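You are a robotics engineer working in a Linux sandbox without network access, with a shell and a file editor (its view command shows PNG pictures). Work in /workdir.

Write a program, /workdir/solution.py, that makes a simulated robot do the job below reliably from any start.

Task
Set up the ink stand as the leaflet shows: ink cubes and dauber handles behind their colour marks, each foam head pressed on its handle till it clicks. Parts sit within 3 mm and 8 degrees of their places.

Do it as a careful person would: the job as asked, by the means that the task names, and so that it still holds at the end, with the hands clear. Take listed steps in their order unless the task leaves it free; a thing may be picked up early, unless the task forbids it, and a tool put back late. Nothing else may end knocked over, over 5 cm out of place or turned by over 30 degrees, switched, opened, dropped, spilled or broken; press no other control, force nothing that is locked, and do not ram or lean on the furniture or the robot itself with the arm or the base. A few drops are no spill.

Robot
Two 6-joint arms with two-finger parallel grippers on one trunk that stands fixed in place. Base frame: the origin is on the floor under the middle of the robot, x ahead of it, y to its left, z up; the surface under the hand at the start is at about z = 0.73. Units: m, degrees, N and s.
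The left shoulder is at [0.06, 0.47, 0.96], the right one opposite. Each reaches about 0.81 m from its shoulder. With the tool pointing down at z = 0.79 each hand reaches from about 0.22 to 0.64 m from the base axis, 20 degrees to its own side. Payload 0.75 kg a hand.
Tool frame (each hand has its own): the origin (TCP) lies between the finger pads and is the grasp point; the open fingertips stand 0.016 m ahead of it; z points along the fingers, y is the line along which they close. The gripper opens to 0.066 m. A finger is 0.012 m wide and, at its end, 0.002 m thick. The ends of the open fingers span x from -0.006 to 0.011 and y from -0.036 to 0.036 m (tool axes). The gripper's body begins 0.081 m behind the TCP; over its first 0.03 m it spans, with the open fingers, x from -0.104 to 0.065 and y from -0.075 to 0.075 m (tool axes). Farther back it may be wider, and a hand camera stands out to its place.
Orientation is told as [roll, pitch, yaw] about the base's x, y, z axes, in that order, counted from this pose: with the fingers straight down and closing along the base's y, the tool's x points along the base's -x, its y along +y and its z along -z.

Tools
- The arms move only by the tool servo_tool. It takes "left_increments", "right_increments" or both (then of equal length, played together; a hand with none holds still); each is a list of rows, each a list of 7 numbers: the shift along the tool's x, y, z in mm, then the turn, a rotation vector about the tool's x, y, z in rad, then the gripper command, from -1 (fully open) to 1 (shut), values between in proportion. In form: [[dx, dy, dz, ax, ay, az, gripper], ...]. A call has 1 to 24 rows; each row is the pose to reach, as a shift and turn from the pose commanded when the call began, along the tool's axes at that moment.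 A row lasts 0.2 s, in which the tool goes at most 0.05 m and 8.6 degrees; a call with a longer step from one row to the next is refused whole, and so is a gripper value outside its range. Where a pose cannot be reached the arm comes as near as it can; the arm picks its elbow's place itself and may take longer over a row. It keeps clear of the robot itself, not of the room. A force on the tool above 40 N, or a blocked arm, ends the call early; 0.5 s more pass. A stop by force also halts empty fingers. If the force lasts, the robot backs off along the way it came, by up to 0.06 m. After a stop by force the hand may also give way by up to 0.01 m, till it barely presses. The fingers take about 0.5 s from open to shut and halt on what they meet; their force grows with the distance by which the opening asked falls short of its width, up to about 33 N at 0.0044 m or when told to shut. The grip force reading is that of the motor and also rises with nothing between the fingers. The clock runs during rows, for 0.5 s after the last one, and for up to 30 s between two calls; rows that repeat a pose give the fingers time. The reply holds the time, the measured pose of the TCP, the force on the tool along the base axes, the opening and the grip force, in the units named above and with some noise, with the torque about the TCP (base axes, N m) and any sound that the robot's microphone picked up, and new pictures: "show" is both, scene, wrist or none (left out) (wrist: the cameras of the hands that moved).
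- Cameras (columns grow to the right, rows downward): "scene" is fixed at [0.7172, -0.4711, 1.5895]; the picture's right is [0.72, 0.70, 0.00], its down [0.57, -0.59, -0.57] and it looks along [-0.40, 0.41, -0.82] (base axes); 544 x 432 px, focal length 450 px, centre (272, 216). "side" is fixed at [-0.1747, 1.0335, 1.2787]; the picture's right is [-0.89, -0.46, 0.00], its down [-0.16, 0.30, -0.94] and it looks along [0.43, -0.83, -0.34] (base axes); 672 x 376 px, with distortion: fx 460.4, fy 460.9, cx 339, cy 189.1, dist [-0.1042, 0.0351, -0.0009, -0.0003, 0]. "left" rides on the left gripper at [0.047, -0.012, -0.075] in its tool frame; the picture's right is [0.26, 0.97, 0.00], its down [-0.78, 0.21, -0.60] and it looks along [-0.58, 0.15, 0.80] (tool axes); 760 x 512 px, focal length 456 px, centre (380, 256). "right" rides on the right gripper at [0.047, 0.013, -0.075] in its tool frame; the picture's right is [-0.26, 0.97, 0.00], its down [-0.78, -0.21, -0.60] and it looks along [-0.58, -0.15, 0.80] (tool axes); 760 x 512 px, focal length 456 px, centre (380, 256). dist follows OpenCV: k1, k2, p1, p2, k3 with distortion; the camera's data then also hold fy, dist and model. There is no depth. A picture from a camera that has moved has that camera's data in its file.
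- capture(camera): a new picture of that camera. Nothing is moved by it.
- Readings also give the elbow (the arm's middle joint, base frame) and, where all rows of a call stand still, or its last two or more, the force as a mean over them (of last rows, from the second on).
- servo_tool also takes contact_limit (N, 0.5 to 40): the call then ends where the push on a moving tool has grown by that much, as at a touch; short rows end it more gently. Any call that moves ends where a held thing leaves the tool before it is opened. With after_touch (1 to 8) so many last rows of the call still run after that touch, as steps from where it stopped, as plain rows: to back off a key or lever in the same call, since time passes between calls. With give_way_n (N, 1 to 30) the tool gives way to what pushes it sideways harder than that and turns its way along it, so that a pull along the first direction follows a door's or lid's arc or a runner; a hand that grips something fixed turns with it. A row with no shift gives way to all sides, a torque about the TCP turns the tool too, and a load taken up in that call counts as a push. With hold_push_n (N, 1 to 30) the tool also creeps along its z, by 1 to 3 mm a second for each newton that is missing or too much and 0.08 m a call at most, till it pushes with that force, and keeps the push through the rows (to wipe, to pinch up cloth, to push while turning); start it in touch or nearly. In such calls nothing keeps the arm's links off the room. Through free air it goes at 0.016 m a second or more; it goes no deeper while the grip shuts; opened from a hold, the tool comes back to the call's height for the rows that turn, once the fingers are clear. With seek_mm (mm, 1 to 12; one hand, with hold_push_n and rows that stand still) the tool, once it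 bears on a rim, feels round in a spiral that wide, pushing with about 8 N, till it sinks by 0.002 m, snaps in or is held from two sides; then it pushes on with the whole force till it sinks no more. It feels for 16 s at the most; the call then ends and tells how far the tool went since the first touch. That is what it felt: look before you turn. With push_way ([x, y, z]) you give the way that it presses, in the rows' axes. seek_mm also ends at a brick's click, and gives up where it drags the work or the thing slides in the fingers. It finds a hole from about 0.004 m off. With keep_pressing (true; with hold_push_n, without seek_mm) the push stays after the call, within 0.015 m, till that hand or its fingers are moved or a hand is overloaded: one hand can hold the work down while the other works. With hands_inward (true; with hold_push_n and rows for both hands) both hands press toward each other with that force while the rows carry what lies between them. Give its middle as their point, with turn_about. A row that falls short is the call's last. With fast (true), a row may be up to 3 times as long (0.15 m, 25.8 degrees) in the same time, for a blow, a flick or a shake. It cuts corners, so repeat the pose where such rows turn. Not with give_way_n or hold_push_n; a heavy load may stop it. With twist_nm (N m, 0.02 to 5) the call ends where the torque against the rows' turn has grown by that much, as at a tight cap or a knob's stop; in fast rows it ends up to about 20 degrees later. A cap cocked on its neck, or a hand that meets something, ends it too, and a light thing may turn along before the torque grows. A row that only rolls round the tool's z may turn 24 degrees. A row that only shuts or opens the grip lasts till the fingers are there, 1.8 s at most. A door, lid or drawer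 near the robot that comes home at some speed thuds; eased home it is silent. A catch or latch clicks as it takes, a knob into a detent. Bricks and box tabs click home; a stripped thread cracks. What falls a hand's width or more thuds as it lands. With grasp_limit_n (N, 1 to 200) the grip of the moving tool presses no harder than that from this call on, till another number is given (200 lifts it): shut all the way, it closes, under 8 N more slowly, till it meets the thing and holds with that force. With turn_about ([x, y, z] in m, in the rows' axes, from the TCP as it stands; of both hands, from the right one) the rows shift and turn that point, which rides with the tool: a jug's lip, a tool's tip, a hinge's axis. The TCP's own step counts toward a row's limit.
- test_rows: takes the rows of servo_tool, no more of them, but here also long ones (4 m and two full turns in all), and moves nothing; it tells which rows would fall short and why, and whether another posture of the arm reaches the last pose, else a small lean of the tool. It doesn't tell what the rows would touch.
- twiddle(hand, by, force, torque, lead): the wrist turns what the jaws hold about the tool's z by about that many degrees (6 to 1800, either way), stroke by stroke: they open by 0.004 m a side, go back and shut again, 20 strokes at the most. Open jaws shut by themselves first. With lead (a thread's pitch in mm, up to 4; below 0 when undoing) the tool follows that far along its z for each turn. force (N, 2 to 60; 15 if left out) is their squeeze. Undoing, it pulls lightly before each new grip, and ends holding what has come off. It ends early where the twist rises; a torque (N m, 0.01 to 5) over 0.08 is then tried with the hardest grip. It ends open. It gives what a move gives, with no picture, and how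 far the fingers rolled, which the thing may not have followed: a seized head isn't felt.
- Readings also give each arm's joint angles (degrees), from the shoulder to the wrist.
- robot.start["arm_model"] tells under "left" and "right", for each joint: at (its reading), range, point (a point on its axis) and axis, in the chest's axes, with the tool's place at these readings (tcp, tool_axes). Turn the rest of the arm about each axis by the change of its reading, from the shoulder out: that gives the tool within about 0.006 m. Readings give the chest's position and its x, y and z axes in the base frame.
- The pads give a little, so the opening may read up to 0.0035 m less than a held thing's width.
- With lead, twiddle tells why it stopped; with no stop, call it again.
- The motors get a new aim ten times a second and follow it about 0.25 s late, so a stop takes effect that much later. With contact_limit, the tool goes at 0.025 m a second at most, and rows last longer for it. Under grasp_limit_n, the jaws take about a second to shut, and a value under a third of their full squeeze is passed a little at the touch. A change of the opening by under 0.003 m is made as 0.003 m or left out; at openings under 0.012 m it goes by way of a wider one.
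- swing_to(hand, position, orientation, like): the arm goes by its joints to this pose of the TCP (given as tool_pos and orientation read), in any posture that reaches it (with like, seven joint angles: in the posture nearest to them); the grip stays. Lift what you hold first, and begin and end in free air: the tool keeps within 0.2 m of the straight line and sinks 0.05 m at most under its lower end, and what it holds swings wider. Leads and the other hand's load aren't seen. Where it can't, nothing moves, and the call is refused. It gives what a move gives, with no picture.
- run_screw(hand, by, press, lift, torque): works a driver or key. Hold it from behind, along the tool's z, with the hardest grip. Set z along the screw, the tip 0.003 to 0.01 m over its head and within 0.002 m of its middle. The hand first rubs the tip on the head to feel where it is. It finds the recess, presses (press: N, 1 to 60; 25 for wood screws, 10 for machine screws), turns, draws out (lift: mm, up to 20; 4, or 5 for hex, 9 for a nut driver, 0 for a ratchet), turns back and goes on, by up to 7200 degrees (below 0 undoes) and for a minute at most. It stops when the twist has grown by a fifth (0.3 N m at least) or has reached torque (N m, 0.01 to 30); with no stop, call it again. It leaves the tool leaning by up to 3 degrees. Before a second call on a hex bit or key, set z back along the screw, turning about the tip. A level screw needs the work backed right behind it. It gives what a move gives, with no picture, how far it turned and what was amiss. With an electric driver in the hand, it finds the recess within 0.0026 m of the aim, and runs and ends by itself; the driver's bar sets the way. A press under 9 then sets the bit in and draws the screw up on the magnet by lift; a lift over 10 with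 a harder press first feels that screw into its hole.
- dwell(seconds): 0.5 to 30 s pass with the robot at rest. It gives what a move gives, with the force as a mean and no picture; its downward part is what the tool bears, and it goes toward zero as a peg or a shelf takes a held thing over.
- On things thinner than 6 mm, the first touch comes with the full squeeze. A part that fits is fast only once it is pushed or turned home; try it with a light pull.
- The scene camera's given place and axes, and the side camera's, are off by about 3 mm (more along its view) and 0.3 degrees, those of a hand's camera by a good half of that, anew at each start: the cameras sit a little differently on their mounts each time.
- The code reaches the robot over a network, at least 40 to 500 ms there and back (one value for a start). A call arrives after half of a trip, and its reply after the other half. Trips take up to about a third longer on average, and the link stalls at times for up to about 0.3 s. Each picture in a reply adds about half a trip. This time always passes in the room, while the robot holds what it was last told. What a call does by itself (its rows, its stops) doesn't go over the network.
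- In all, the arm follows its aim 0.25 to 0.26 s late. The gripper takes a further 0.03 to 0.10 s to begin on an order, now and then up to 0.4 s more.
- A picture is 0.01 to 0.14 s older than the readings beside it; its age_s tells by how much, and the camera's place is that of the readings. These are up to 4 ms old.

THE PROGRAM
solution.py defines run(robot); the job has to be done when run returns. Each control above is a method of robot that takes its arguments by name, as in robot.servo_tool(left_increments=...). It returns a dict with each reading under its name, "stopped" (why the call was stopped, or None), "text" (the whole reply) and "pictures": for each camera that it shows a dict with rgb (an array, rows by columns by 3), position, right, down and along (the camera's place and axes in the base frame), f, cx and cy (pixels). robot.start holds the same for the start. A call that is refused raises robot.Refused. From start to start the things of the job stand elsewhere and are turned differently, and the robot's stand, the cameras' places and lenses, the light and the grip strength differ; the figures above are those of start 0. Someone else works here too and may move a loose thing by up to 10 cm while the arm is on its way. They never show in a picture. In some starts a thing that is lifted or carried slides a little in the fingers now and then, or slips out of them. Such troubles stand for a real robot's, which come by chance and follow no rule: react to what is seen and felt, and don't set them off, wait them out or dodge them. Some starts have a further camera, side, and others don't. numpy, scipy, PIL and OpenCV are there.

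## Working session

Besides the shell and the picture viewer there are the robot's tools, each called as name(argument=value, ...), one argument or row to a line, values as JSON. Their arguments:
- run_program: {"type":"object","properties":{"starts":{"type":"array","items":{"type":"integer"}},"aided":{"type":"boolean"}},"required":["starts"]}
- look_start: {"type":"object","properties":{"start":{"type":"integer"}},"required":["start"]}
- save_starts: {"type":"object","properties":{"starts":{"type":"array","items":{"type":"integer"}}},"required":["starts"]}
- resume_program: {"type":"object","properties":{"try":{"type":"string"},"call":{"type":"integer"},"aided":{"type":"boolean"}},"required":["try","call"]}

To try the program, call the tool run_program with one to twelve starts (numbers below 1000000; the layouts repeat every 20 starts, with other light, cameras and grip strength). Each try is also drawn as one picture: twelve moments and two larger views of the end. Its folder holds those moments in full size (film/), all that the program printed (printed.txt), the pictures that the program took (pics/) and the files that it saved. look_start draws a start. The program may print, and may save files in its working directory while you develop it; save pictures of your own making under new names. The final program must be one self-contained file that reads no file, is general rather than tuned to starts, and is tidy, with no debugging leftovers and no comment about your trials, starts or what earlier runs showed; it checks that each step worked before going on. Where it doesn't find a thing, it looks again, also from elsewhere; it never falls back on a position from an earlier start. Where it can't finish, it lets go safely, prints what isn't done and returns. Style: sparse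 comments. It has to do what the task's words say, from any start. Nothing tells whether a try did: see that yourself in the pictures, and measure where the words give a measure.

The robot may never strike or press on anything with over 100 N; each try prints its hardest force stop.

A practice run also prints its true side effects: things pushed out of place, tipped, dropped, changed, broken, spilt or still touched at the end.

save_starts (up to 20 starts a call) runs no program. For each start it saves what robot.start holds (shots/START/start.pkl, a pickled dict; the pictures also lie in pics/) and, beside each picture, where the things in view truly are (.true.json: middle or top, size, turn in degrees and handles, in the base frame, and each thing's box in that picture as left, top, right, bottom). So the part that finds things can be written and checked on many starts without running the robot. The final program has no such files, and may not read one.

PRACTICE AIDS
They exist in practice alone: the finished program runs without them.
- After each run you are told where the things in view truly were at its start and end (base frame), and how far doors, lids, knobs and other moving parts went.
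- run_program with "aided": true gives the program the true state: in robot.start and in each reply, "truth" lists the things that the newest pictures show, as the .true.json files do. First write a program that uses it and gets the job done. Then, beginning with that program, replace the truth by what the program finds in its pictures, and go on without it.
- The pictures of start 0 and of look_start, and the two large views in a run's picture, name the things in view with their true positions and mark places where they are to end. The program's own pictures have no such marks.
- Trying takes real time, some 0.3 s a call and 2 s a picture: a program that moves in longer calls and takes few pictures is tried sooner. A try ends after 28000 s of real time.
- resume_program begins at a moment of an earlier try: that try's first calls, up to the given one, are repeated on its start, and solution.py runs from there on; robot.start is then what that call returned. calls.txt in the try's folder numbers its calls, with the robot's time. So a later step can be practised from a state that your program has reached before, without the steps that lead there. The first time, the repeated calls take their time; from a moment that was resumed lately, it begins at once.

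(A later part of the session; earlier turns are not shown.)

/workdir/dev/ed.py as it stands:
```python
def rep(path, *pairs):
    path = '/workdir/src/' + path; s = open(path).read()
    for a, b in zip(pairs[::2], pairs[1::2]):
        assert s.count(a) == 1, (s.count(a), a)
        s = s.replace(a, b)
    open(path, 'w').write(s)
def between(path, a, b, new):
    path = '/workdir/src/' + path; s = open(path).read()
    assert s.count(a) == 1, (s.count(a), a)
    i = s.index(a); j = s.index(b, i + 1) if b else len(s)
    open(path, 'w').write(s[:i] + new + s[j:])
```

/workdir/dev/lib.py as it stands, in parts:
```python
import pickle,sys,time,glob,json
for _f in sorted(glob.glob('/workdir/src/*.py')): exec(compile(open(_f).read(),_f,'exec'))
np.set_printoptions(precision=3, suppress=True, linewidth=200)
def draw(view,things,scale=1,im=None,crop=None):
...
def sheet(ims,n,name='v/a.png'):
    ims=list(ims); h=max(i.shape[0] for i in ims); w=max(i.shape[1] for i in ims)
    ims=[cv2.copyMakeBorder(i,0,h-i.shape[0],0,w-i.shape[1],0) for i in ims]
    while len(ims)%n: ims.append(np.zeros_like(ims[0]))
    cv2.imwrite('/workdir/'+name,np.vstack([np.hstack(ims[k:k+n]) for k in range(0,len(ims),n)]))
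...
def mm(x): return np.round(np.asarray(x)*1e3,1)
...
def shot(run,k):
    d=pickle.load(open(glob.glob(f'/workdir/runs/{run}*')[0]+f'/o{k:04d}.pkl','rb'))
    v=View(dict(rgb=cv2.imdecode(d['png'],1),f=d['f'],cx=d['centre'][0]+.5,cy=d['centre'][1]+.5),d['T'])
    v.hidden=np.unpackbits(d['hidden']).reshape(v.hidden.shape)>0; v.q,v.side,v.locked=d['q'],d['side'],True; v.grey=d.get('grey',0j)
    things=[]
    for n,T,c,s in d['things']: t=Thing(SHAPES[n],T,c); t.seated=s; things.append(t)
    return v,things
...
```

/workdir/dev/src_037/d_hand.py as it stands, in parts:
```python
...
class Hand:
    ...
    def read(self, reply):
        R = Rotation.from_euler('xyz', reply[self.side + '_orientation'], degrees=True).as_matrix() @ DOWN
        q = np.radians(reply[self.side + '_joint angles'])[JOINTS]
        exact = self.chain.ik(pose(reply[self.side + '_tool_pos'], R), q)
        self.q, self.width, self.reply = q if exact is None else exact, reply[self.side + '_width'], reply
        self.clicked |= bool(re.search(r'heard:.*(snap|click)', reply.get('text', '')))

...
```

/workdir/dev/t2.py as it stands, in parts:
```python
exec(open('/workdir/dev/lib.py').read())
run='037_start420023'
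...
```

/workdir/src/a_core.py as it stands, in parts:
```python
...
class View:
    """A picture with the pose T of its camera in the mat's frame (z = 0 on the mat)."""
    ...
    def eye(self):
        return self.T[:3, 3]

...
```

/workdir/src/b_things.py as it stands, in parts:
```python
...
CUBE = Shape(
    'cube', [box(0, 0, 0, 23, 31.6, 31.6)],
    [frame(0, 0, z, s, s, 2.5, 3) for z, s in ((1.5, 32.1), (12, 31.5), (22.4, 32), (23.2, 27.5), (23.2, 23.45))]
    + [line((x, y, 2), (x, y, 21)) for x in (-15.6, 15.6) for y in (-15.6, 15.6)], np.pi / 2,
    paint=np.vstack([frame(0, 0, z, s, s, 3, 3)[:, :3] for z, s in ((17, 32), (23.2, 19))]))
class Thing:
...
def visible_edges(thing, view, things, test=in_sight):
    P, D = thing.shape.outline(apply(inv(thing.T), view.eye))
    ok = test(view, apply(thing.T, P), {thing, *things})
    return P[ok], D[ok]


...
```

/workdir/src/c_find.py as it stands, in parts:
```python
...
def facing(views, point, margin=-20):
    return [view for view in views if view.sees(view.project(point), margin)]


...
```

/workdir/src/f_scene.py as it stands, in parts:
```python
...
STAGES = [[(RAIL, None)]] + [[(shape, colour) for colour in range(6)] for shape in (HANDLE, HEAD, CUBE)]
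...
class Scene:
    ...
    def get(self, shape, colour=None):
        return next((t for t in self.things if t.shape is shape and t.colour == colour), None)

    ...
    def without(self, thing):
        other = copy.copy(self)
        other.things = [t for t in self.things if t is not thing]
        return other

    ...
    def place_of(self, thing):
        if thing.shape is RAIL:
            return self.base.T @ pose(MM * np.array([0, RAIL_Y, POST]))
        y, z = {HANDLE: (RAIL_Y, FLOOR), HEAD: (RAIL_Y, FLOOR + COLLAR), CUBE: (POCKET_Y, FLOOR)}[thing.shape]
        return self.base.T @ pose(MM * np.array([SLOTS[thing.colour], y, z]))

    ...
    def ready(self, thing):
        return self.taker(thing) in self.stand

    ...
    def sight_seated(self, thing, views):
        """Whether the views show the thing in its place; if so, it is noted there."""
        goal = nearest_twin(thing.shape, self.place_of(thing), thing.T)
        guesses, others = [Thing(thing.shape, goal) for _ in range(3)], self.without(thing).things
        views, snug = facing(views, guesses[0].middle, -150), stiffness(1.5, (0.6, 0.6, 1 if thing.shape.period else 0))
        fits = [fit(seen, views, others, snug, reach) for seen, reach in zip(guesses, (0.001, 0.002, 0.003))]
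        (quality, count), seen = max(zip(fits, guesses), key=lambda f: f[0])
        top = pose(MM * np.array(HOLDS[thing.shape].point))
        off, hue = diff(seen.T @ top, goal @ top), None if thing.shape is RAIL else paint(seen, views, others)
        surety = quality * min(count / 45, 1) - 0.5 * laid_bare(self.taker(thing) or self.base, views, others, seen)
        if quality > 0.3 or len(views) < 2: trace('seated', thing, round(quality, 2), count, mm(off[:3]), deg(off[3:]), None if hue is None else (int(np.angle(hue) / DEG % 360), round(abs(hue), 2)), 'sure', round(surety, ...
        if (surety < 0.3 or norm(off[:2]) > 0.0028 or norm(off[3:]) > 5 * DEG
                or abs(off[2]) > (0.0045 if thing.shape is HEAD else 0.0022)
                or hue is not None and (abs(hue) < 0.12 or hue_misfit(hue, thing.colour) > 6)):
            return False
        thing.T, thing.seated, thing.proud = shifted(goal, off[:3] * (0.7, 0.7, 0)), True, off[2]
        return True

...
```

```bash
cd /workdir && cat > dev/fp.py <<'E'
import sys,os
src=open('/workdir/dev/lib.py').read().replace('/workdir/src/','/workdir/'+sys.argv[1]+'/')
exec(src)
gain=float(sys.argv[2])
res=collections.Counter()
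for d in sorted(glob.glob('runs/037_start420023')+glob.glob('runs/034*'))[::2]:
    run=d[5:]
    for f in sorted(glob.glob(d+'/o*.pkl'))[::3]:
        k=int(f[-8:-4]); v0,things=shot(run,k)
        v=View(dict(rgb=np.clip(v0.rgb*gain,0,255).astype('u1'),f=v0.f,cx=v0.centre[0]+.5,cy=v0.centre[1]+.5),v0.T); v.hidden,v.grey=v0.hidden,v0.grey
        sc=Scene(None); sc.things=things
        if sc.base is None: continue
        for shape,c in itertools.chain(*STAGES[1:]):
            t=sc.get(shape,c); g=Thing(shape,np.eye(4),c)
            if not sc.ready(g): continue
            goal=sc.place_of(g)
            if not facing([v],goal[:3,3],20): continue
            if t is not None and not t.seated and norm((t.T-goal)[:3,3])<0.06: continue
            if t is None: continue
            s2=sc.without(t)
            if len(visible_edges(Thing(shape,goal),v,s2.things)[0])<45: continue
            ok=s2.sight_seated(g,[v])
            res[shape.name,'in' if t.seated else 'out',ok]+=1
            if ok and not t.seated: print('FP',run,k,g,flush=True)
print(sys.argv[1:],sorted(res.items()))
E
(timeout 280 python dev/fp.py dev/src_037 1.3 > /tmp/a.txt 2>&1 &) ; timeout 280 python dev/fp.py src 1.3 > /tmp/b.txt 2>&1; sleep 3; cat /tmp/a.txt /tmp/b.txt;(timeout 280 python dev/fp.py dev/src_037 1.0 > /tmp/a.txt 2>&1 &) ; timeout 280 python dev/fp.py src 1.0 > /tmp/b.txt 2>&1; sleep 3; cat /tmp/a.txt /tmp/b.txt
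```

```text
['dev/src_037', '1.3'] [(('cube', 'in', False), 14), (('cube', 'in', True), 86), (('cube', 'out', False), 209), (('handle', 'in', False), 3), (('handle', 'in', True), 119), (('handle', 'out', False), 36), (('head', 'in', False), 2), (('head', 'in', True), 93), (('head', 'out', False), 27)]
['src', '1.3'] [(('cube', 'in', False), 15), (('cube', 'in', True), 85), (('cube', 'out', False), 209), (('handle', 'in', False), 3), (('handle', 'in', True), 119), (('handle', 'out', False), 36), (('head', 'in', False), 2), (('head', 'in', True), 93), (('head', 'out', False), 27)]
FP 037_start420023 473 orange cube
['dev/src_037', '1.0'] [(('cube', 'in', False), 9), (('cube', 'in', True), 91), (('cube', 'out', False), 208), (('cube', 'out', True), 1), (('handle', 'in', False), 2), (('handle', 'in', True), 120), (('handle', 'out', False), 36), (('head', 'in', True), 95), (('head', 'out', False), 27)]
FP 037_start420023 473 orange cube
['src', '1.0'] [(('cube', 'in', False), 10), (('cube', 'in', True), 90), (('cube', 'out', False), 208), (('cube', 'out', True), 1), (('handle', 'in', False), 2), (('handle', 'in', True), 120), (('handle', 'out', False), 36), (('head', 'in', True), 95), (('head', 'out', False), 27)]
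```

```bash
cd /workdir && cat > dev/t2.py <<'E'
exec(open('/workdir/dev/lib.py').read())
def trace(*a): print(*a)
v,things=shot('037_start420023',473)
sc=Scene(None); sc.things=things
t=sc.get(CUBE,1); print(mm(t.T[:3,3]),t.seated); g=Thing(CUBE,np.eye(4),1)
print(sc.without(t).sight_seated(g,[v]))
sheet([draw(v,[],1),draw(v,[g],4,crop=(g.middle,64))],2)
E
python dev/t2.py; cat >> dev/fp.py <<'E'
E
sed -i "s/            if ok and not t.seated: print('FP',run,k,g,flush=True)/            if ok != t.seated: print('FP' if ok else 'FN',run,k,g,round(unit(v.eye-t.middle)[2],2),mm(norm(v.eye-t.middle)),LAST,flush=True)/; s/^gain=/def trace(*a): globals()['LAST']=' '.join(map(str,a[2:]))\ngain=/" dev/fp.py; timeout 280 python dev/fp.py src 1.0
```

```text
[280.3  24.3  -0. ] False
seated orange cube 0.5 145 [ 0.7 -0.4 -0.6] [ 0.  -0.3  0.1] (65, np.float64(0.42)) sure 0.35
True
FN 034_start200012 451 green cube 0.77 142.8 0.77 54 [-0.1  0.2  0. ] [-0.4  0.  -0.2] (88, np.float64(0.48)) sure 0.69
FN 034_start200012 494 green cube 0.76 117.6 0.0 0 [0. 0. 0.] [0. 0. 0.] None sure -0.15
FN 034_start200021 539 green cube 0.78 146.6 0.84 56 [ 0.3  0.8 -0.3] [-0.2  0.1  0.2] (84, np.float64(0.49)) sure 0.69
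FN 034_start200032 449 green cube 0.78 143.5 0.72 49 [-0.5  0.2  0.1] [-0.4  0.1 -0.7] (86, np.float64(0.57)) sure 0.62
FN 034_start200032 495 green cube 0.78 116.9 0.0 0 [0. 0. 0.] [0. 0. 0.] None sure -0.15
FN 034_start200062 215 yellow handle 0.82 168.7 0.0 0 [0. 0. 0.] [0. 0. 0.] None sure -0.15
FP 037_start420023 473 orange cube 0.81 353.2 0.5 145 [ 0.7 -0.4 -0.6] [ 0.  -0.3  0.1] (65, np.float64(0.42)) sure 0.35
FN 037_start420023 553 green handle 0.43 163.8 0.66 92 [ 3.2  0.8 -0.8] [-0.1  0.2  0. ] (131, np.float64(0.43)) sure 0.53
FN 037_start420023 553 green cube 0.41 228.0 0.56 60 [-0.9 -0.   0.3] [ 0.1 -0.6 -0.3] (123, np.float64(0.11)) sure 0.29
FN 037_start420023 630 green cube 0.38 230.2 0.68 83 [ 0.7 -0.3  0.7] [0.1 0.4 0.1] (131, np.float64(0.12)) sure 0.49
FN 037_start420023 630 blue cube 0.36 241.2 0.57 139 [-0.8 -0.6  0.4] [-0.3 -1.1 -1. ] (45, np.float64(0.23)) sure 0.44
FN 037_start420023 649 green cube 0.78 118.3 0.0 0 [0. 0. 0.] [0. 0. 0.] None sure -0.15
FN 037_start420023 656 blue cube 0.73 351.5 0.73 166 [ 0.7 -0.2 -0.6] [-0.  -0.1 -0.2] (323, np.float64(0.08)) sure 0.53
['src', '1.0'] [(('cube', 'in', False), 10), (('cube', 'in', True), 90), (('cube', 'out', False), 208), (('cube', 'out', True), 1), (('handle', 'in', False), 2), (('handle', 'in', True), 120), (('handle', 'out', False), 36), (('head', 'in', True), 95), (('head', 'out', False), 27)]
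```

View /workdir/v/a.png

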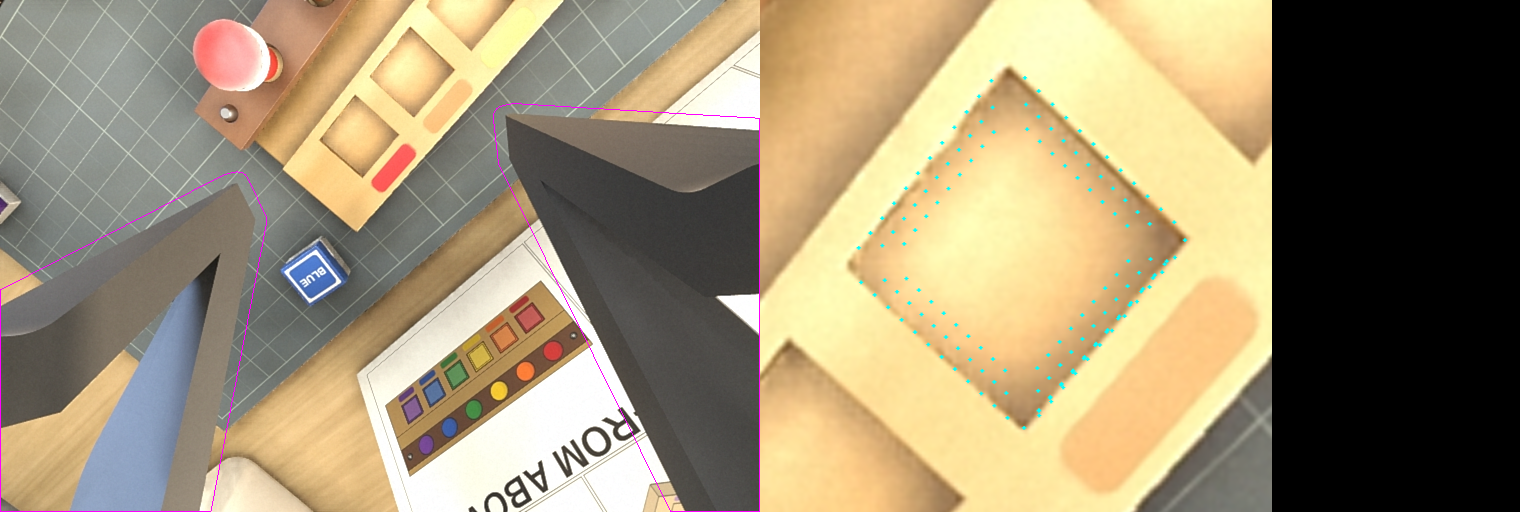

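```bash
cd /workdir && python - <<'E'
exec(open('/workdir/dev/ed.py').read())
rep('f_scene.py','''        if (surety < 0.3 or norm(off[:2]) > 0.0028''','''        if (surety < (0.39 if thing.shape is CUBE else 0.3) or norm(off[:2]) > 0.0028''')
E
grep -h "seated .* cube" runs/03[457]*/trace.txt | awk '{print $NF}' | python -c "
import sys,numpy as np
a=np.array([float(x) for x in sys.stdin]); print(np.histogram(a,[-1,0,.1,.2,.3,.35,.4,.45,.5,.6,.7,1]))"; ./build.sh && python dev/lint.py; cat build.sh; cat dev/st.py
```

```text
(array([ 12,   1,   1,   0,   0,   0,   2,   5,  84, 207,  50]), array([-1.  ,  0.  ,  0.1 ,  0.2 ,  0.3 ,  0.35,  0.4 ,  0.45,  0.5 ,
        0.6 ,  0.7 ,  1.  ]))
unused globals ['PLAYS', 'SHOWN', '_init', 'shape']
unknown attrs ['Refused', '__module__', 'as_matrix', 'as_rotvec', 'default_rng', 'exists', 'integers', 'servo_tool', 'step', 'swing_to', 'uniform']
unused methods/attrs ['persistent_id', 'persistent_load']
long lines [1940, 1943, 1944, 1950, 1981]
#!/bin/bash
# ./build.sh [final | runs/NNN_startS/stateK.pkl]
cd /workdir; rm -f dev/RESUME
if [ "$1" = final ]; then cat src/*.py | grep -v '#D$' > solution.py
else cat src/*.py dev/overlay.py > solution.py; [ -n "$1" ] && echo $1 > dev/RESUME; fi
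python -c "compile(open('solution.py').read(),'s','exec')"
import sys,glob,re
import numpy as np
def vecs(l): return [np.array(v.split(),float) for v in re.findall(r'\[([-\d. ]+)\]',l)]
for d in sorted(sum([glob.glob(f'runs/{a}*') for a in sys.argv[1:]],[])):
    L=open(d+'/trace.txt').read().split('\n'); T='\n'.join(L)
    big=[]; last={}
    for l in L:
        if ' load ' in l:
            w=l.split(); q=float(re.search(r' (\d\.\d+) ',l[10:]).group(1))
            q-=0.008*np.linalg.norm(vecs(l)[0])
            if w[0] not in last or q>last[w[0]][0]: last[w[0]]=(q,' '.join(x for x in w[3:5] if x.isalpha()),vecs(l))
    big=[f'{k}:{n} {v[0]} {v[1]}' for k,(q,n,v) in last.items() if np.linalg.norm(v[0])>3.2 or np.linalg.norm(v[1])>5]
    stalls=max([len(x.split('\n')) for x in re.findall(r'(?:.* lower .*\n)+',T)]+[1])-1
    print(d[5:],'snap',T.count('snap'),'thud',T.count('thud'),'stop',T.count('STOP'),'plans',T.count('PLAN'),'in?',T.count('in?'),'maxlower',stalls,'minq',round(min(q for q,_,_ in last.values()),2),'sure',sorted(float(x) for x in re.findall(r'sure (\S+)',T))[:3],'|',[l[:4].strip()+l[17:] for l in L if 'TROUBLE' in l],big)
```

run_program(
  starts=[420023,600001,600023,600047,600064,600085,600108,600129,600150,600171,600192,600215],
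)

```text
start 420023: the program ran to its end; ended at 1052 s after 567 calls; force stops 0; side effects: none; picture: runs/038_start420023/film.png
truly, at the start (base frame, m): ink stand base middle [0.404, -0.037, 0.765], turned 96.0 degrees; dauber rail middle [0.292, -0.034, 0.745], turned -89.0 degrees; ink cube middle [0.272, 0.242, 0.75], turned -83.0 degrees; dauber handle middle [0.377, 0.175, 0.775], turned -89.0 degrees; ink cube middle [0.467, 0.308, 0.75], turned -83.0 degrees; dauber handle middle [0.473, 0.244, 0.775], turned -89.0 degrees; ink cube middle [0.282, 0.307, 0.75], turned -95.0 degrees; dauber handle middle [0.287, 0.175, 0.775], turned -89.0 degrees; ink cube middle [0.378, -0.31, 0.75], turned -81.0 degrees; dauber handle middle [0.472, -0.373, 0.775], turned -89.0 degrees; ink cube middle [0.481, -0.307, 0.75], turned -102.0 degrees; dauber handle middle [0.285, -0.306, 0.775], turned -89.0 degrees; ink cube middle [0.288, -0.372, 0.75], turned -95.0 degrees; dauber handle middle [0.379, -0.372, 0.775], turned -89.0 degrees; foam head middle [0.475, 0.175, 0.751], turned -89.0 degrees; foam head middle [0.367, 0.243, 0.751], turned -89.0 degrees
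truly, at the end (base frame, m): ink stand base middle [0.404, -0.037, 0.765], turned 96.0 degrees; dauber rail middle [0.368, -0.04, 0.781], turned -84.0 degrees; ink cube middle [0.439, -0.149, 0.768], turned -85.0 degrees; dauber handle middle [0.379, -0.155, 0.793], turned -91.0 degrees; ink cube middle [0.435, -0.103, 0.768], turned -84.0 degrees; dauber handle middle [0.375, -0.109, 0.793], turned -112.0 degrees; ink cube middle [0.43, -0.057, 0.768], turned -84.0 degrees; dauber handle middle [0.37, -0.064, 0.793], turned -95.0 degrees; ink cube middle [0.426, -0.011, 0.768], turned -84.0 degrees; dauber handle middle [0.366, -0.018, 0.793], turned -66.0 degrees; ink cube middle [0.422, 0.033, 0.768], turned -85.0 degrees; dauber handle middle [0.362, 0.029, 0.793], turned -88.0 degrees; ink cube middle [0.417, 0.079, 0.768], turned -84.0 degrees; dauber handle middle [0.357, 0.074, 0.793], turned -48.0 degrees; foam head middle [0.379, -0.155, 0.835], turned -89.0 degrees; foam head middle [0.375, -0.109, 0.835], turned -78.0 degrees
The ink stand is set up.

start 600001: the program ran to its end; ended at 1138 s after 558 calls; force stops 0; side effects: none; picture: runs/038_start600001/film.png
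truly, at the start (base frame, m): ink stand base middle [0.58, -0.12, 0.765], turned -90.0 degrees; dauber rail middle [0.445, -0.12, 0.745], turned -90.0 degrees; ink cube middle [0.429, 0.156, 0.75], turned -83.0 degrees; dauber handle middle [0.532, 0.088, 0.775], turned -90.0 degrees; ink cube middle [0.624, 0.219, 0.75], turned -83.0 degrees; dauber handle middle [0.63, 0.156, 0.775], turned -90.0 degrees; ink cube middle [0.439, 0.221, 0.75], turned -95.0 degrees; dauber handle middle [0.443, 0.089, 0.775], turned -90.0 degrees; ink cube middle [0.529, -0.398, 0.75], turned -82.0 degrees; dauber handle middle [0.621, -0.462, 0.775], turned -90.0 degrees; ink cube middle [0.631, -0.395, 0.75], turned -103.0 degrees; dauber handle middle [0.436, -0.392, 0.775], turned -90.0 degrees; ink cube middle [0.424, -0.459, 0.75], turned -19.0 degrees; dauber handle middle [0.529, -0.459, 0.775], turned -90.0 degrees; foam head middle [0.631, 0.087, 0.751], turned -90.0 degrees; foam head middle [0.524, 0.155, 0.751], turned -90.0 degrees
truly, at the end (base frame, m): ink stand base middle [0.538, -0.122, 0.765], turned -93.0 degrees; dauber rail middle [0.573, -0.124, 0.781], turned -93.0 degrees; ink cube middle [0.519, -0.005, 0.768], turned -93.0 degrees; dauber handle middle [0.579, -0.009, 0.793], turned -102.0 degrees; ink cube middle [0.518, -0.051, 0.768], turned -93.0 degrees; dauber handle middle [0.577, -0.055, 0.793], turned -82.0 degrees; ink cube middle [0.514, -0.097, 0.768], turned -93.0 degrees; dauber handle middle [0.574, -0.101, 0.793], turned -94.0 degrees; ink cube middle [0.512, -0.144, 0.768], turned -92.0 degrees; dauber handle middle [0.573, -0.146, 0.793], turned -71.0 degrees; ink cube middle [0.511, -0.189, 0.768], turned -93.0 degrees; dauber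 handle middle [0.57, -0.193, 0.793], turned -69.0 degrees; ink cube middle [0.508, -0.235, 0.768], turned -2.0 degrees; dauber handle middle [0.569, -0.238, 0.793], turned -63.0 degrees; foam head middle [0.579, -0.009, 0.835], turned -113.0 degrees; foam head middle [0.577, -0.055, 0.835], turned -85.0 degrees
the yellow head is not where it was
The ink stand is set up.

start 600023: the program ran to its end; ended at 1205 s after 653 calls; force stops 0; side effects: none; picture: runs/038_start600023/film.png
truly, at the start (base frame, m): ink stand base middle [0.404, -0.037, 0.765], turned 96.0 degrees; dauber rail middle [0.292, -0.034, 0.745], turned -89.0 degrees; ink cube middle [0.272, 0.242, 0.75], turned -83.0 degrees; dauber handle middle [0.377, 0.175, 0.775], turned -89.0 degrees; ink cube middle [0.467, 0.308, 0.75], turned -83.0 degrees; dauber handle middle [0.473, 0.244, 0.775], turned -89.0 degrees; ink cube middle [0.282, 0.307, 0.75], turned -95.0 degrees; dauber handle middle [0.287, 0.175, 0.775], turned -89.0 degrees; ink cube middle [0.378, -0.31, 0.75], turned -81.0 degrees; dauber handle middle [0.472, -0.373, 0.775], turned -89.0 degrees; ink cube middle [0.481, -0.307, 0.75], turned -102.0 degrees; dauber handle middle [0.285, -0.306, 0.775], turned -89.0 degrees; ink cube middle [0.288, -0.372, 0.75], turned -95.0 degrees; dauber handle middle [0.379, -0.372, 0.775], turned -89.0 degrees; foam head middle [0.475, 0.175, 0.751], turned -89.0 degrees; foam head middle [0.367, 0.243, 0.751], turned -89.0 degrees
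truly, at the end (base frame, m): ink stand base middle [0.434, -0.037, 0.765], turned 97.0 degrees; dauber rail middle [0.398, -0.042, 0.781], turned -83.0 degrees; ink cube middle [0.473, -0.148, 0.768], turned -83.0 degrees; dauber handle middle [0.412, -0.157, 0.793], turned -70.0 degrees; ink cube middle [0.467, -0.103, 0.768], turned -83.0 degrees; dauber handle middle [0.406, -0.111, 0.793], turned -107.0 degrees; ink cube middle [0.46, -0.058, 0.768], turned -83.0 degrees; dauber handle middle [0.401, -0.064, 0.793], turned -93.0 degrees; ink cube middle [0.455, -0.011, 0.768], turned -83.0 degrees; dauber handle middle [0.395, -0.02, 0.793], turned -73.0 degrees; ink cube middle [0.45, 0.033, 0.768], turned -83.0 degrees; dauber handle middle [0.39, 0.027, 0.793], turned -60.0 degrees; ink cube middle [0.444, 0.079, 0.768], turned -83.0 degrees; dauber handle middle [0.384, 0.072, 0.793], turned -54.0 degrees; foam head middle [0.412, -0.157, 0.835], turned -98.0 degrees; foam head middle [0.406, -0.111, 0.835], turned -93.0 degrees
the base is not where it was
the base was not found
the base was not found
The ink stand is set up.

start 600047: the program ran to its end; ended at 934 s after 538 calls; force stops 0; side effects: none; picture: runs/038_start600047/film.png
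truly, at the start (base frame, m): ink stand base middle [0.58, -0.02, 0.765], turned -90.0 degrees; dauber rail middle [0.445, -0.02, 0.745], turned -90.0 degrees; ink cube middle [0.429, 0.256, 0.75], turned -83.0 degrees; dauber handle middle [0.532, 0.188, 0.775], turned -90.0 degrees; ink cube middle [0.624, 0.319, 0.75], turned -83.0 degrees; dauber handle middle [0.63, 0.256, 0.775], turned -90.0 degrees; ink cube middle [0.439, 0.321, 0.75], turned -95.0 degrees; dauber handle middle [0.443, 0.189, 0.775], turned -90.0 degrees; ink cube middle [0.529, -0.298, 0.75], turned -82.0 degrees; dauber handle middle [0.621, -0.362, 0.775], turned -90.0 degrees; ink cube middle [0.631, -0.295, 0.75], turned -103.0 degrees; dauber handle middle [0.436, -0.292, 0.775], turned -90.0 degrees; ink cube middle [0.438, -0.359, 0.75], turned -95.0 degrees; dauber handle middle [0.529, -0.359, 0.775], turned -90.0 degrees; foam head middle [0.631, 0.187, 0.751], turned -90.0 degrees; foam head middle [0.524, 0.255, 0.751], turned -90.0 degrees
truly, at the end (base frame, m): ink stand base middle [0.545, -0.026, 0.765], turned -95.0 degrees; dauber rail middle [0.581, -0.029, 0.781], turned -95.0 degrees; ink cube middle [0.532, 0.09, 0.768], turned -95.0 degrees; dauber handle middle [0.591, 0.085, 0.793], turned -96.0 degrees; ink cube middle [0.528, 0.044, 0.768], turned -95.0 degrees; dauber handle middle [0.588, 0.04, 0.793], turned -79.0 degrees; ink cube middle [0.523, -0.001, 0.768], turned -95.0 degrees; dauber handle middle [0.584, -0.006, 0.793], turned -90.0 degrees; ink cube middle [0.52, -0.047, 0.768], turned -95.0 degrees; dauber handle middle [0.579, -0.052, 0.793], turned -55.0 degrees; ink cube middle [0.516, -0.092, 0.768], turned -95.0 degrees; dauber handle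 middle [0.575, -0.098, 0.793], turned -66.0 degrees; ink cube middle [0.511, -0.139, 0.768], turned -95.0 degrees; dauber handle middle [0.572, -0.143, 0.793], turned -63.0 degrees; foam head middle [0.591, 0.085, 0.835], turned -87.0 degrees; foam head middle [0.588, 0.04, 0.835], turned -111.0 degrees
the red cube is not where it was
The ink stand is set up.

start 600064: the program ran to its end; ended at 1127 s after 518 calls; force stops 0; side effects: none; picture: runs/038_start600064/film.png
truly, at the start (base frame, m): ink stand base middle [0.524, -0.127, 0.765], turned -89.0 degrees; dauber rail middle [0.389, -0.129, 0.745], turned -89.0 degrees; ink cube middle [0.375, 0.139, 0.75], turned -23.0 degrees; dauber handle middle [0.473, 0.08, 0.775], turned -89.0 degrees; ink cube middle [0.563, 0.213, 0.75], turned -83.0 degrees; dauber handle middle [0.569, 0.15, 0.775], turned -89.0 degrees; ink cube middle [0.378, 0.212, 0.75], turned -95.0 degrees; dauber handle middle [0.383, 0.08, 0.775], turned -89.0 degrees; ink cube middle [0.476, -0.405, 0.75], turned -81.0 degrees; dauber handle middle [0.57, -0.468, 0.775], turned -89.0 degrees; ink cube middle [0.579, -0.401, 0.75], turned -102.0 degrees; dauber handle middle [0.383, -0.401, 0.775], turned -89.0 degrees; ink cube middle [0.386, -0.468, 0.75], turned -94.0 degrees; dauber handle middle [0.477, -0.467, 0.775], turned -89.0 degrees; foam head middle [0.587, 0.09, 0.751], turned -61.0 degrees; foam head middle [0.464, 0.148, 0.751], turned -89.0 degrees
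truly, at the end (base frame, m): ink stand base middle [0.524, -0.127, 0.765], turned -89.0 degrees; dauber rail middle [0.559, -0.126, 0.781], turned -89.0 degrees; ink cube middle [0.499, -0.012, 0.768], turned -89.0 degrees; dauber handle middle [0.558, -0.012, 0.793], turned -82.0 degrees; ink cube middle [0.499, -0.058, 0.768], turned -89.0 degrees; dauber handle middle [0.558, -0.057, 0.793], turned -80.0 degrees; ink cube middle [0.499, -0.104, 0.768], turned -89.0 degrees; dauber handle middle [0.559, -0.103, 0.793], turned -102.0 degrees; ink cube middle [0.5, -0.15, 0.768], turned -89.0 degrees; dauber handle middle [0.56, -0.15, 0.793], turned -74.0 degrees; ink cube middle [0.5, -0.196, 0.768], turned -89.0 degrees; dauber handle middle [0.561, -0.195, 0.793], turned -61.0 degrees; ink cube middle [0.502, -0.242, 0.768], turned -89.0 degrees; dauber handle middle [0.562, -0.241, 0.793], turned -76.0 degrees; foam head middle [0.558, -0.012, 0.835], turned -72.0 degrees; foam head middle [0.558, -0.057, 0.835], turned -110.0 degrees
The ink stand is set up.

start 600085: the program ran to its end; ended at 878 s after 500 calls; force stops 0; side effects: none; picture: runs/038_start600085/film.png
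truly, at the start (base frame, m): ink stand base middle [0.531, -0.018, 0.765], turned -90.0 degrees; dauber rail middle [0.396, -0.018, 0.745], turned -90.0 degrees; ink cube middle [0.38, 0.257, 0.75], turned -83.0 degrees; dauber handle middle [0.484, 0.19, 0.775], turned -90.0 degrees; ink cube middle [0.576, 0.321, 0.75], turned -83.0 degrees; dauber handle middle [0.581, 0.257, 0.775], turned -90.0 degrees; ink cube middle [0.391, 0.323, 0.75], turned -96.0 degrees; dauber handle middle [0.394, 0.19, 0.775], turned -90.0 degrees; ink cube middle [0.48, -0.296, 0.75], turned -82.0 degrees; dauber handle middle [0.572, -0.36, 0.775], turned -90.0 degrees; ink cube middle [0.583, -0.294, 0.75], turned -103.0 degrees; dauber handle middle [0.387, -0.291, 0.775], turned -90.0 degrees; ink cube middle [0.389, -0.357, 0.75], turned -95.0 degrees; dauber handle middle [0.48, -0.357, 0.775], turned -90.0 degrees; foam head middle [0.583, 0.188, 0.751], turned -90.0 degrees; foam head middle [0.463, 0.241, 0.751], turned -168.0 degrees
truly, at the end (base frame, m): ink stand base middle [0.507, -0.022, 0.765], turned -93.0 degrees; dauber rail middle [0.542, -0.024, 0.781], turned -93.0 degrees; ink cube middle [0.489, 0.094, 0.768], turned -93.0 degrees; dauber handle middle [0.548, 0.092, 0.793], turned -94.0 degrees; ink cube middle [0.486, 0.049, 0.768], turned -93.0 degrees; dauber handle middle [0.546, 0.045, 0.793], turned -116.0 degrees; ink cube middle [0.484, 0.003, 0.768], turned -93.0 degrees; dauber handle middle [0.544, -0.001, 0.793], turned -80.0 degrees; ink cube middle [0.482, -0.043, 0.768], turned -93.0 degrees; dauber handle middle [0.541, -0.047, 0.793], turned -66.0 degrees; ink cube middle [0.479, -0.089, 0.768], turned -93.0 degrees; dauber handle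 middle [0.538, -0.093, 0.793], turned -79.0 degrees; ink cube middle [0.476, -0.136, 0.768], turned -93.0 degrees; dauber handle middle [0.536, -0.139, 0.793], turned -63.0 degrees; foam head middle [0.548, 0.092, 0.835], turned -102.0 degrees; foam head middle [0.546, 0.045, 0.835], turned -178.0 degrees
The ink stand is set up.

start 600108: the program ran to its end; ended at 880 s after 453 calls; force stops 0; side effects: none; picture: runs/038_start600108/film.png
truly, at the start (base frame, m): ink stand base middle [0.53, -0.02, 0.765], turned -90.0 degrees; dauber rail middle [0.395, -0.02, 0.745], turned -90.0 degrees; ink cube middle [0.379, 0.256, 0.75], turned -83.0 degrees; dauber handle middle [0.482, 0.188, 0.775], turned -90.0 degrees; ink cube middle [0.574, 0.319, 0.75], turned -83.0 degrees; dauber handle middle [0.58, 0.256, 0.775], turned -90.0 degrees; ink cube middle [0.389, 0.321, 0.75], turned -95.0 degrees; dauber handle middle [0.393, 0.189, 0.775], turned -90.0 degrees; ink cube middle [0.479, -0.298, 0.75], turned -82.0 degrees; dauber handle middle [0.571, -0.362, 0.775], turned -90.0 degrees; ink cube middle [0.581, -0.295, 0.75], turned -103.0 degrees; dauber handle middle [0.386, -0.292, 0.775], turned -90.0 degrees; ink cube middle [0.388, -0.359, 0.75], turned -95.0 degrees; dauber handle middle [0.479, -0.359, 0.775], turned -90.0 degrees; foam head middle [0.581, 0.187, 0.751], turned -90.0 degrees; foam head middle [0.474, 0.255, 0.751], turned -90.0 degrees
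truly, at the end (base frame, m): ink stand base middle [0.504, -0.02, 0.765], turned -93.0 degrees; dauber rail middle [0.54, -0.022, 0.781], turned -93.0 degrees; ink cube middle [0.486, 0.096, 0.768], turned -93.0 degrees; dauber handle middle [0.546, 0.094, 0.793], turned -83.0 degrees; ink cube middle [0.484, 0.05, 0.768], turned -93.0 degrees; dauber handle middle [0.544, 0.048, 0.793], turned -101.0 degrees; ink cube middle [0.482, 0.004, 0.768], turned -93.0 degrees; dauber handle middle [0.542, 0.001, 0.793], turned -83.0 degrees; ink cube middle [0.479, -0.042, 0.768], turned -94.0 degrees; dauber handle middle [0.54, -0.044, 0.793], turned -67.0 degrees; ink cube middle [0.477, -0.087, 0.768], turned -93.0 degrees; dauber handle middle [0.538, -0.09, 0.793], turned -83.0 degrees; ink cube middle [0.475, -0.133, 0.768], turned -93.0 degrees; dauber handle middle [0.535, -0.137, 0.793], turned -67.0 degrees; foam head middle [0.546, 0.094, 0.835], turned -83.0 degrees; foam head middle [0.544, 0.048, 0.835], turned -92.0 degrees
The ink stand is set up.

start 600129: the program ran to its end; ended at 880 s after 441 calls; force stops 0; side effects: none; picture: runs/038_start600129/film.png
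truly, at the start (base frame, m): ink stand base middle [0.424, -0.076, 0.765], turned -90.0 degrees; dauber rail middle [0.289, -0.076, 0.745], turned -90.0 degrees; ink cube middle [0.274, 0.2, 0.75], turned -83.0 degrees; dauber handle middle [0.377, 0.132, 0.775], turned -90.0 degrees; ink cube middle [0.469, 0.263, 0.75], turned -83.0 degrees; dauber handle middle [0.485, 0.188, 0.775], turned 50.0 degrees; ink cube middle [0.284, 0.265, 0.75], turned -96.0 degrees; dauber handle middle [0.287, 0.132, 0.775], turned -90.0 degrees; ink cube middle [0.373, -0.354, 0.75], turned -82.0 degrees; dauber handle middle [0.465, -0.418, 0.775], turned -90.0 degrees; ink cube middle [0.476, -0.352, 0.75], turned -103.0 degrees; dauber handle middle [0.28, -0.348, 0.775], turned -90.0 degrees; ink cube middle [0.282, -0.415, 0.75], turned -95.0 degrees; dauber handle middle [0.373, -0.415, 0.775], turned -90.0 degrees; foam head middle [0.476, 0.13, 0.751], turned -90.0 degrees; foam head middle [0.369, 0.199, 0.751], turned -90.0 degrees
truly, at the end (base frame, m): ink stand base middle [0.425, -0.076, 0.765], turned -90.0 degrees; dauber rail middle [0.46, -0.077, 0.781], turned -90.0 degrees; ink cube middle [0.4, 0.039, 0.768], turned -90.0 degrees; dauber handle middle [0.46, 0.039, 0.793], turned -82.0 degrees; ink cube middle [0.4, -0.008, 0.768], turned -90.0 degrees; dauber handle middle [0.461, -0.007, 0.793], turned 22.0 degrees; ink cube middle [0.401, -0.053, 0.768], turned -90.0 degrees; dauber handle middle [0.46, -0.053, 0.793], turned -103.0 degrees; ink cube middle [0.401, -0.099, 0.768], turned -90.0 degrees; dauber handle middle [0.461, -0.1, 0.793], turned -64.0 degrees; ink cube middle [0.401, -0.145, 0.768], turned -90.0 degrees; dauber handle middle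 [0.46, -0.147, 0.793], turned -81.0 degrees; ink cube middle [0.4, -0.191, 0.768], turned -90.0 degrees; dauber handle middle [0.46, -0.192, 0.793], turned -79.0 degrees; foam head middle [0.46, 0.039, 0.835], turned -78.0 degrees; foam head middle [0.461, -0.007, 0.835], turned -117.0 degrees
The ink stand is set up.

start 600150: the program ran to its end; ended at 816 s after 474 calls; force stops 0; side effects: none; picture: runs/038_start600150/film.png
truly, at the start (base frame, m): ink stand base middle [0.48, -0.07, 0.765], turned -90.0 degrees; dauber rail middle [0.345, -0.07, 0.745], turned -90.0 degrees; ink cube middle [0.329, 0.206, 0.75], turned -83.0 degrees; dauber handle middle [0.432, 0.138, 0.775], turned -90.0 degrees; ink cube middle [0.524, 0.269, 0.75], turned -83.0 degrees; dauber handle middle [0.53, 0.206, 0.775], turned -90.0 degrees; ink cube middle [0.339, 0.271, 0.75], turned -95.0 degrees; dauber handle middle [0.343, 0.139, 0.775], turned -90.0 degrees; ink cube middle [0.429, -0.348, 0.75], turned -82.0 degrees; dauber handle middle [0.521, -0.412, 0.775], turned -90.0 degrees; ink cube middle [0.531, -0.345, 0.75], turned -103.0 degrees; dauber handle middle [0.336, -0.342, 0.775], turned -90.0 degrees; ink cube middle [0.338, -0.409, 0.75], turned -95.0 degrees; dauber handle middle [0.429, -0.409, 0.775], turned -90.0 degrees; foam head middle [0.531, 0.137, 0.751], turned -90.0 degrees; foam head middle [0.424, 0.205, 0.751], turned -90.0 degrees
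truly, at the end (base frame, m): ink stand base middle [0.48, -0.07, 0.765], turned -90.0 degrees; dauber rail middle [0.516, -0.07, 0.781], turned -90.0 degrees; ink cube middle [0.456, 0.044, 0.768], turned -90.0 degrees; dauber handle middle [0.516, 0.045, 0.793], turned -97.0 degrees; ink cube middle [0.457, -0.002, 0.768], turned -90.0 degrees; dauber handle middle [0.516, -0.001, 0.793], turned -123.0 degrees; ink cube middle [0.456, -0.046, 0.768], turned -90.0 degrees; dauber handle middle [0.516, -0.048, 0.793], turned -99.0 degrees; ink cube middle [0.456, -0.092, 0.768], turned -90.0 degrees; dauber handle middle [0.516, -0.094, 0.793], turned -71.0 degrees; ink cube middle [0.456, -0.139, 0.768], turned -90.0 degrees; dauber handle middle [0.516, -0.14, 0.793], turned -81.0 degrees; ink cube middle [0.456, -0.184, 0.768], turned -90.0 degrees; dauber handle middle [0.516, -0.185, 0.793], turned -74.0 degrees; foam head middle [0.516, 0.045, 0.835], turned -71.0 degrees; foam head middle [0.516, -0.001, 0.835], turned -88.0 degrees
The ink stand is set up.

start 600171: the program ran to its end; ended at 953 s after 471 calls; force stops 0; side effects: none; picture: runs/038_start600171/film.png
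truly, at the start (base frame, m): ink stand base middle [0.53, -0.02, 0.765], turned -90.0 degrees; dauber rail middle [0.395, -0.02, 0.745], turned -90.0 degrees; ink cube middle [0.379, 0.256, 0.75], turned -83.0 degrees; dauber handle middle [0.482, 0.188, 0.775], turned -90.0 degrees; ink cube middle [0.574, 0.319, 0.75], turned -83.0 degrees; dauber handle middle [0.58, 0.256, 0.775], turned -90.0 degrees; ink cube middle [0.389, 0.321, 0.75], turned -95.0 degrees; dauber handle middle [0.393, 0.189, 0.775], turned -90.0 degrees; ink cube middle [0.479, -0.298, 0.75], turned -82.0 degrees; dauber handle middle [0.571, -0.362, 0.775], turned -90.0 degrees; ink cube middle [0.581, -0.295, 0.75], turned -103.0 degrees; dauber handle middle [0.386, -0.292, 0.775], turned -90.0 degrees; ink cube middle [0.388, -0.359, 0.75], turned -95.0 degrees; dauber handle middle [0.479, -0.359, 0.775], turned -90.0 degrees; foam head middle [0.573, 0.189, 0.751], turned -33.0 degrees; foam head middle [0.474, 0.255, 0.751], turned -90.0 degrees
truly, at the end (base frame, m): ink stand base middle [0.518, -0.009, 0.765], turned -92.0 degrees; dauber rail middle [0.554, -0.01, 0.781], turned -92.0 degrees; ink cube middle [0.498, 0.107, 0.768], turned -92.0 degrees; dauber handle middle [0.558, 0.105, 0.793], turned -89.0 degrees; ink cube middle [0.496, 0.062, 0.768], turned -92.0 degrees; dauber handle middle [0.556, 0.059, 0.793], turned -125.0 degrees; ink cube middle [0.495, 0.015, 0.768], turned -91.0 degrees; dauber handle middle [0.555, 0.013, 0.793], turned -78.0 degrees; ink cube middle [0.494, -0.03, 0.768], turned -92.0 degrees; dauber handle middle [0.554, -0.033, 0.793], turned -56.0 degrees; ink cube middle [0.492, -0.076, 0.768], turned -92.0 degrees; dauber handle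 middle [0.552, -0.079, 0.793], turned -82.0 degrees; ink cube middle [0.49, -0.123, 0.768], turned -92.0 degrees; dauber handle middle [0.55, -0.126, 0.793], turned -77.0 degrees; foam head middle [0.558, 0.105, 0.835], turned -15.0 degrees; foam head middle [0.556, 0.059, 0.835], turned -92.0 degrees
The ink stand is set up.

start 600192: the program ran to its end; ended at 944 s after 509 calls; force stops 0; side effects: none; picture: runs/038_start600192/film.png
truly, at the start (base frame, m): ink stand base middle [0.48, -0.12, 0.765], turned -90.0 degrees; dauber rail middle [0.345, -0.12, 0.745], turned -90.0 degrees; ink cube middle [0.329, 0.156, 0.75], turned -83.0 degrees; dauber handle middle [0.432, 0.088, 0.775], turned -90.0 degrees; ink cube middle [0.524, 0.219, 0.75], turned -83.0 degrees; dauber handle middle [0.53, 0.156, 0.775], turned -90.0 degrees; ink cube middle [0.339, 0.221, 0.75], turned -95.0 degrees; dauber handle middle [0.343, 0.089, 0.775], turned -90.0 degrees; ink cube middle [0.429, -0.398, 0.75], turned -82.0 degrees; dauber handle middle [0.521, -0.462, 0.775], turned -90.0 degrees; ink cube middle [0.531, -0.395, 0.75], turned -103.0 degrees; dauber handle middle [0.336, -0.392, 0.775], turned -90.0 degrees; ink cube middle [0.338, -0.459, 0.75], turned -95.0 degrees; dauber handle middle [0.429, -0.459, 0.775], turned -90.0 degrees; foam head middle [0.531, 0.087, 0.751], turned -90.0 degrees; foam head middle [0.424, 0.155, 0.751], turned -90.0 degrees
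truly, at the end (base frame, m): ink stand base middle [0.48, -0.12, 0.765], turned -90.0 degrees; dauber rail middle [0.516, -0.12, 0.781], turned -90.0 degrees; ink cube middle [0.457, -0.005, 0.768], turned -90.0 degrees; dauber handle middle [0.516, -0.005, 0.793], turned -102.0 degrees; ink cube middle [0.457, -0.05, 0.768], turned -90.0 degrees; dauber handle middle [0.517, -0.051, 0.793], turned -91.0 degrees; ink cube middle [0.456, -0.096, 0.768], turned -90.0 degrees; dauber handle middle [0.517, -0.097, 0.793], turned -100.0 degrees; ink cube middle [0.456, -0.142, 0.768], turned -90.0 degrees; dauber handle middle [0.517, -0.143, 0.793], turned -72.0 degrees; ink cube middle [0.457, -0.188, 0.768], turned -90.0 degrees; dauber handle middle [0.517, -0.189, 0.793], turned -76.0 degrees; ink cube middle [0.456, -0.235, 0.768], turned -90.0 degrees; dauber handle middle [0.516, -0.235, 0.793], turned -61.0 degrees; foam head middle [0.516, -0.005, 0.835], turned -92.0 degrees; foam head middle [0.517, -0.051, 0.835], turned -85.0 degrees
The ink stand is set up.

start 600215: the program ran to its end; ended at 1044 s after 474 calls; force stops 0; side effects: none; picture: runs/038_start600215/film.png
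truly, at the start (base frame, m): ink stand base middle [0.519, -0.034, 0.765], turned -89.0 degrees; dauber rail middle [0.384, -0.038, 0.745], turned -89.0 degrees; ink cube middle [0.361, 0.238, 0.75], turned -82.0 degrees; dauber handle middle [0.467, 0.172, 0.775], turned -89.0 degrees; ink cube middle [0.556, 0.306, 0.75], turned -82.0 degrees; dauber handle middle [0.562, 0.243, 0.775], turned -89.0 degrees; ink cube middle [0.37, 0.303, 0.75], turned -94.0 degrees; dauber handle middle [0.377, 0.171, 0.775], turned -89.0 degrees; ink cube middle [0.474, -0.313, 0.75], turned -81.0 degrees; dauber handle middle [0.568, -0.375, 0.775], turned -89.0 degrees; ink cube middle [0.577, -0.308, 0.75], turned -101.0 degrees; dauber handle middle [0.381, -0.31, 0.775], turned -89.0 degrees; ink cube middle [0.385, -0.376, 0.75], turned -94.0 degrees; dauber handle middle [0.475, -0.375, 0.775], turned -89.0 degrees; foam head middle [0.565, 0.173, 0.751], turned -89.0 degrees; foam head middle [0.457, 0.239, 0.751], turned -89.0 degrees
truly, at the end (base frame, m): ink stand base middle [0.519, -0.035, 0.765], turned -89.0 degrees; dauber rail middle [0.555, -0.034, 0.781], turned -89.0 degrees; ink cube middle [0.493, 0.08, 0.768], turned -89.0 degrees; dauber handle middle [0.552, 0.081, 0.793], turned -93.0 degrees; ink cube middle [0.494, 0.033, 0.768], turned -89.0 degrees; dauber handle middle [0.553, 0.036, 0.793], turned -114.0 degrees; ink cube middle [0.495, -0.011, 0.768], turned -89.0 degrees; dauber handle middle [0.554, -0.011, 0.793], turned -75.0 degrees; ink cube middle [0.496, -0.057, 0.768], turned -89.0 degrees; dauber handle middle [0.555, -0.058, 0.793], turned -71.0 degrees; ink cube middle [0.497, -0.104, 0.768], turned -89.0 degrees; dauber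 handle middle [0.556, -0.103, 0.793], turned -80.0 degrees; ink cube middle [0.498, -0.15, 0.768], turned -88.0 degrees; dauber handle middle [0.557, -0.148, 0.793], turned -63.0 degrees; foam head middle [0.552, 0.081, 0.835], turned -77.0 degrees; foam head middle [0.553, 0.036, 0.835], turned -99.0 degrees
The ink stand is set up.
```

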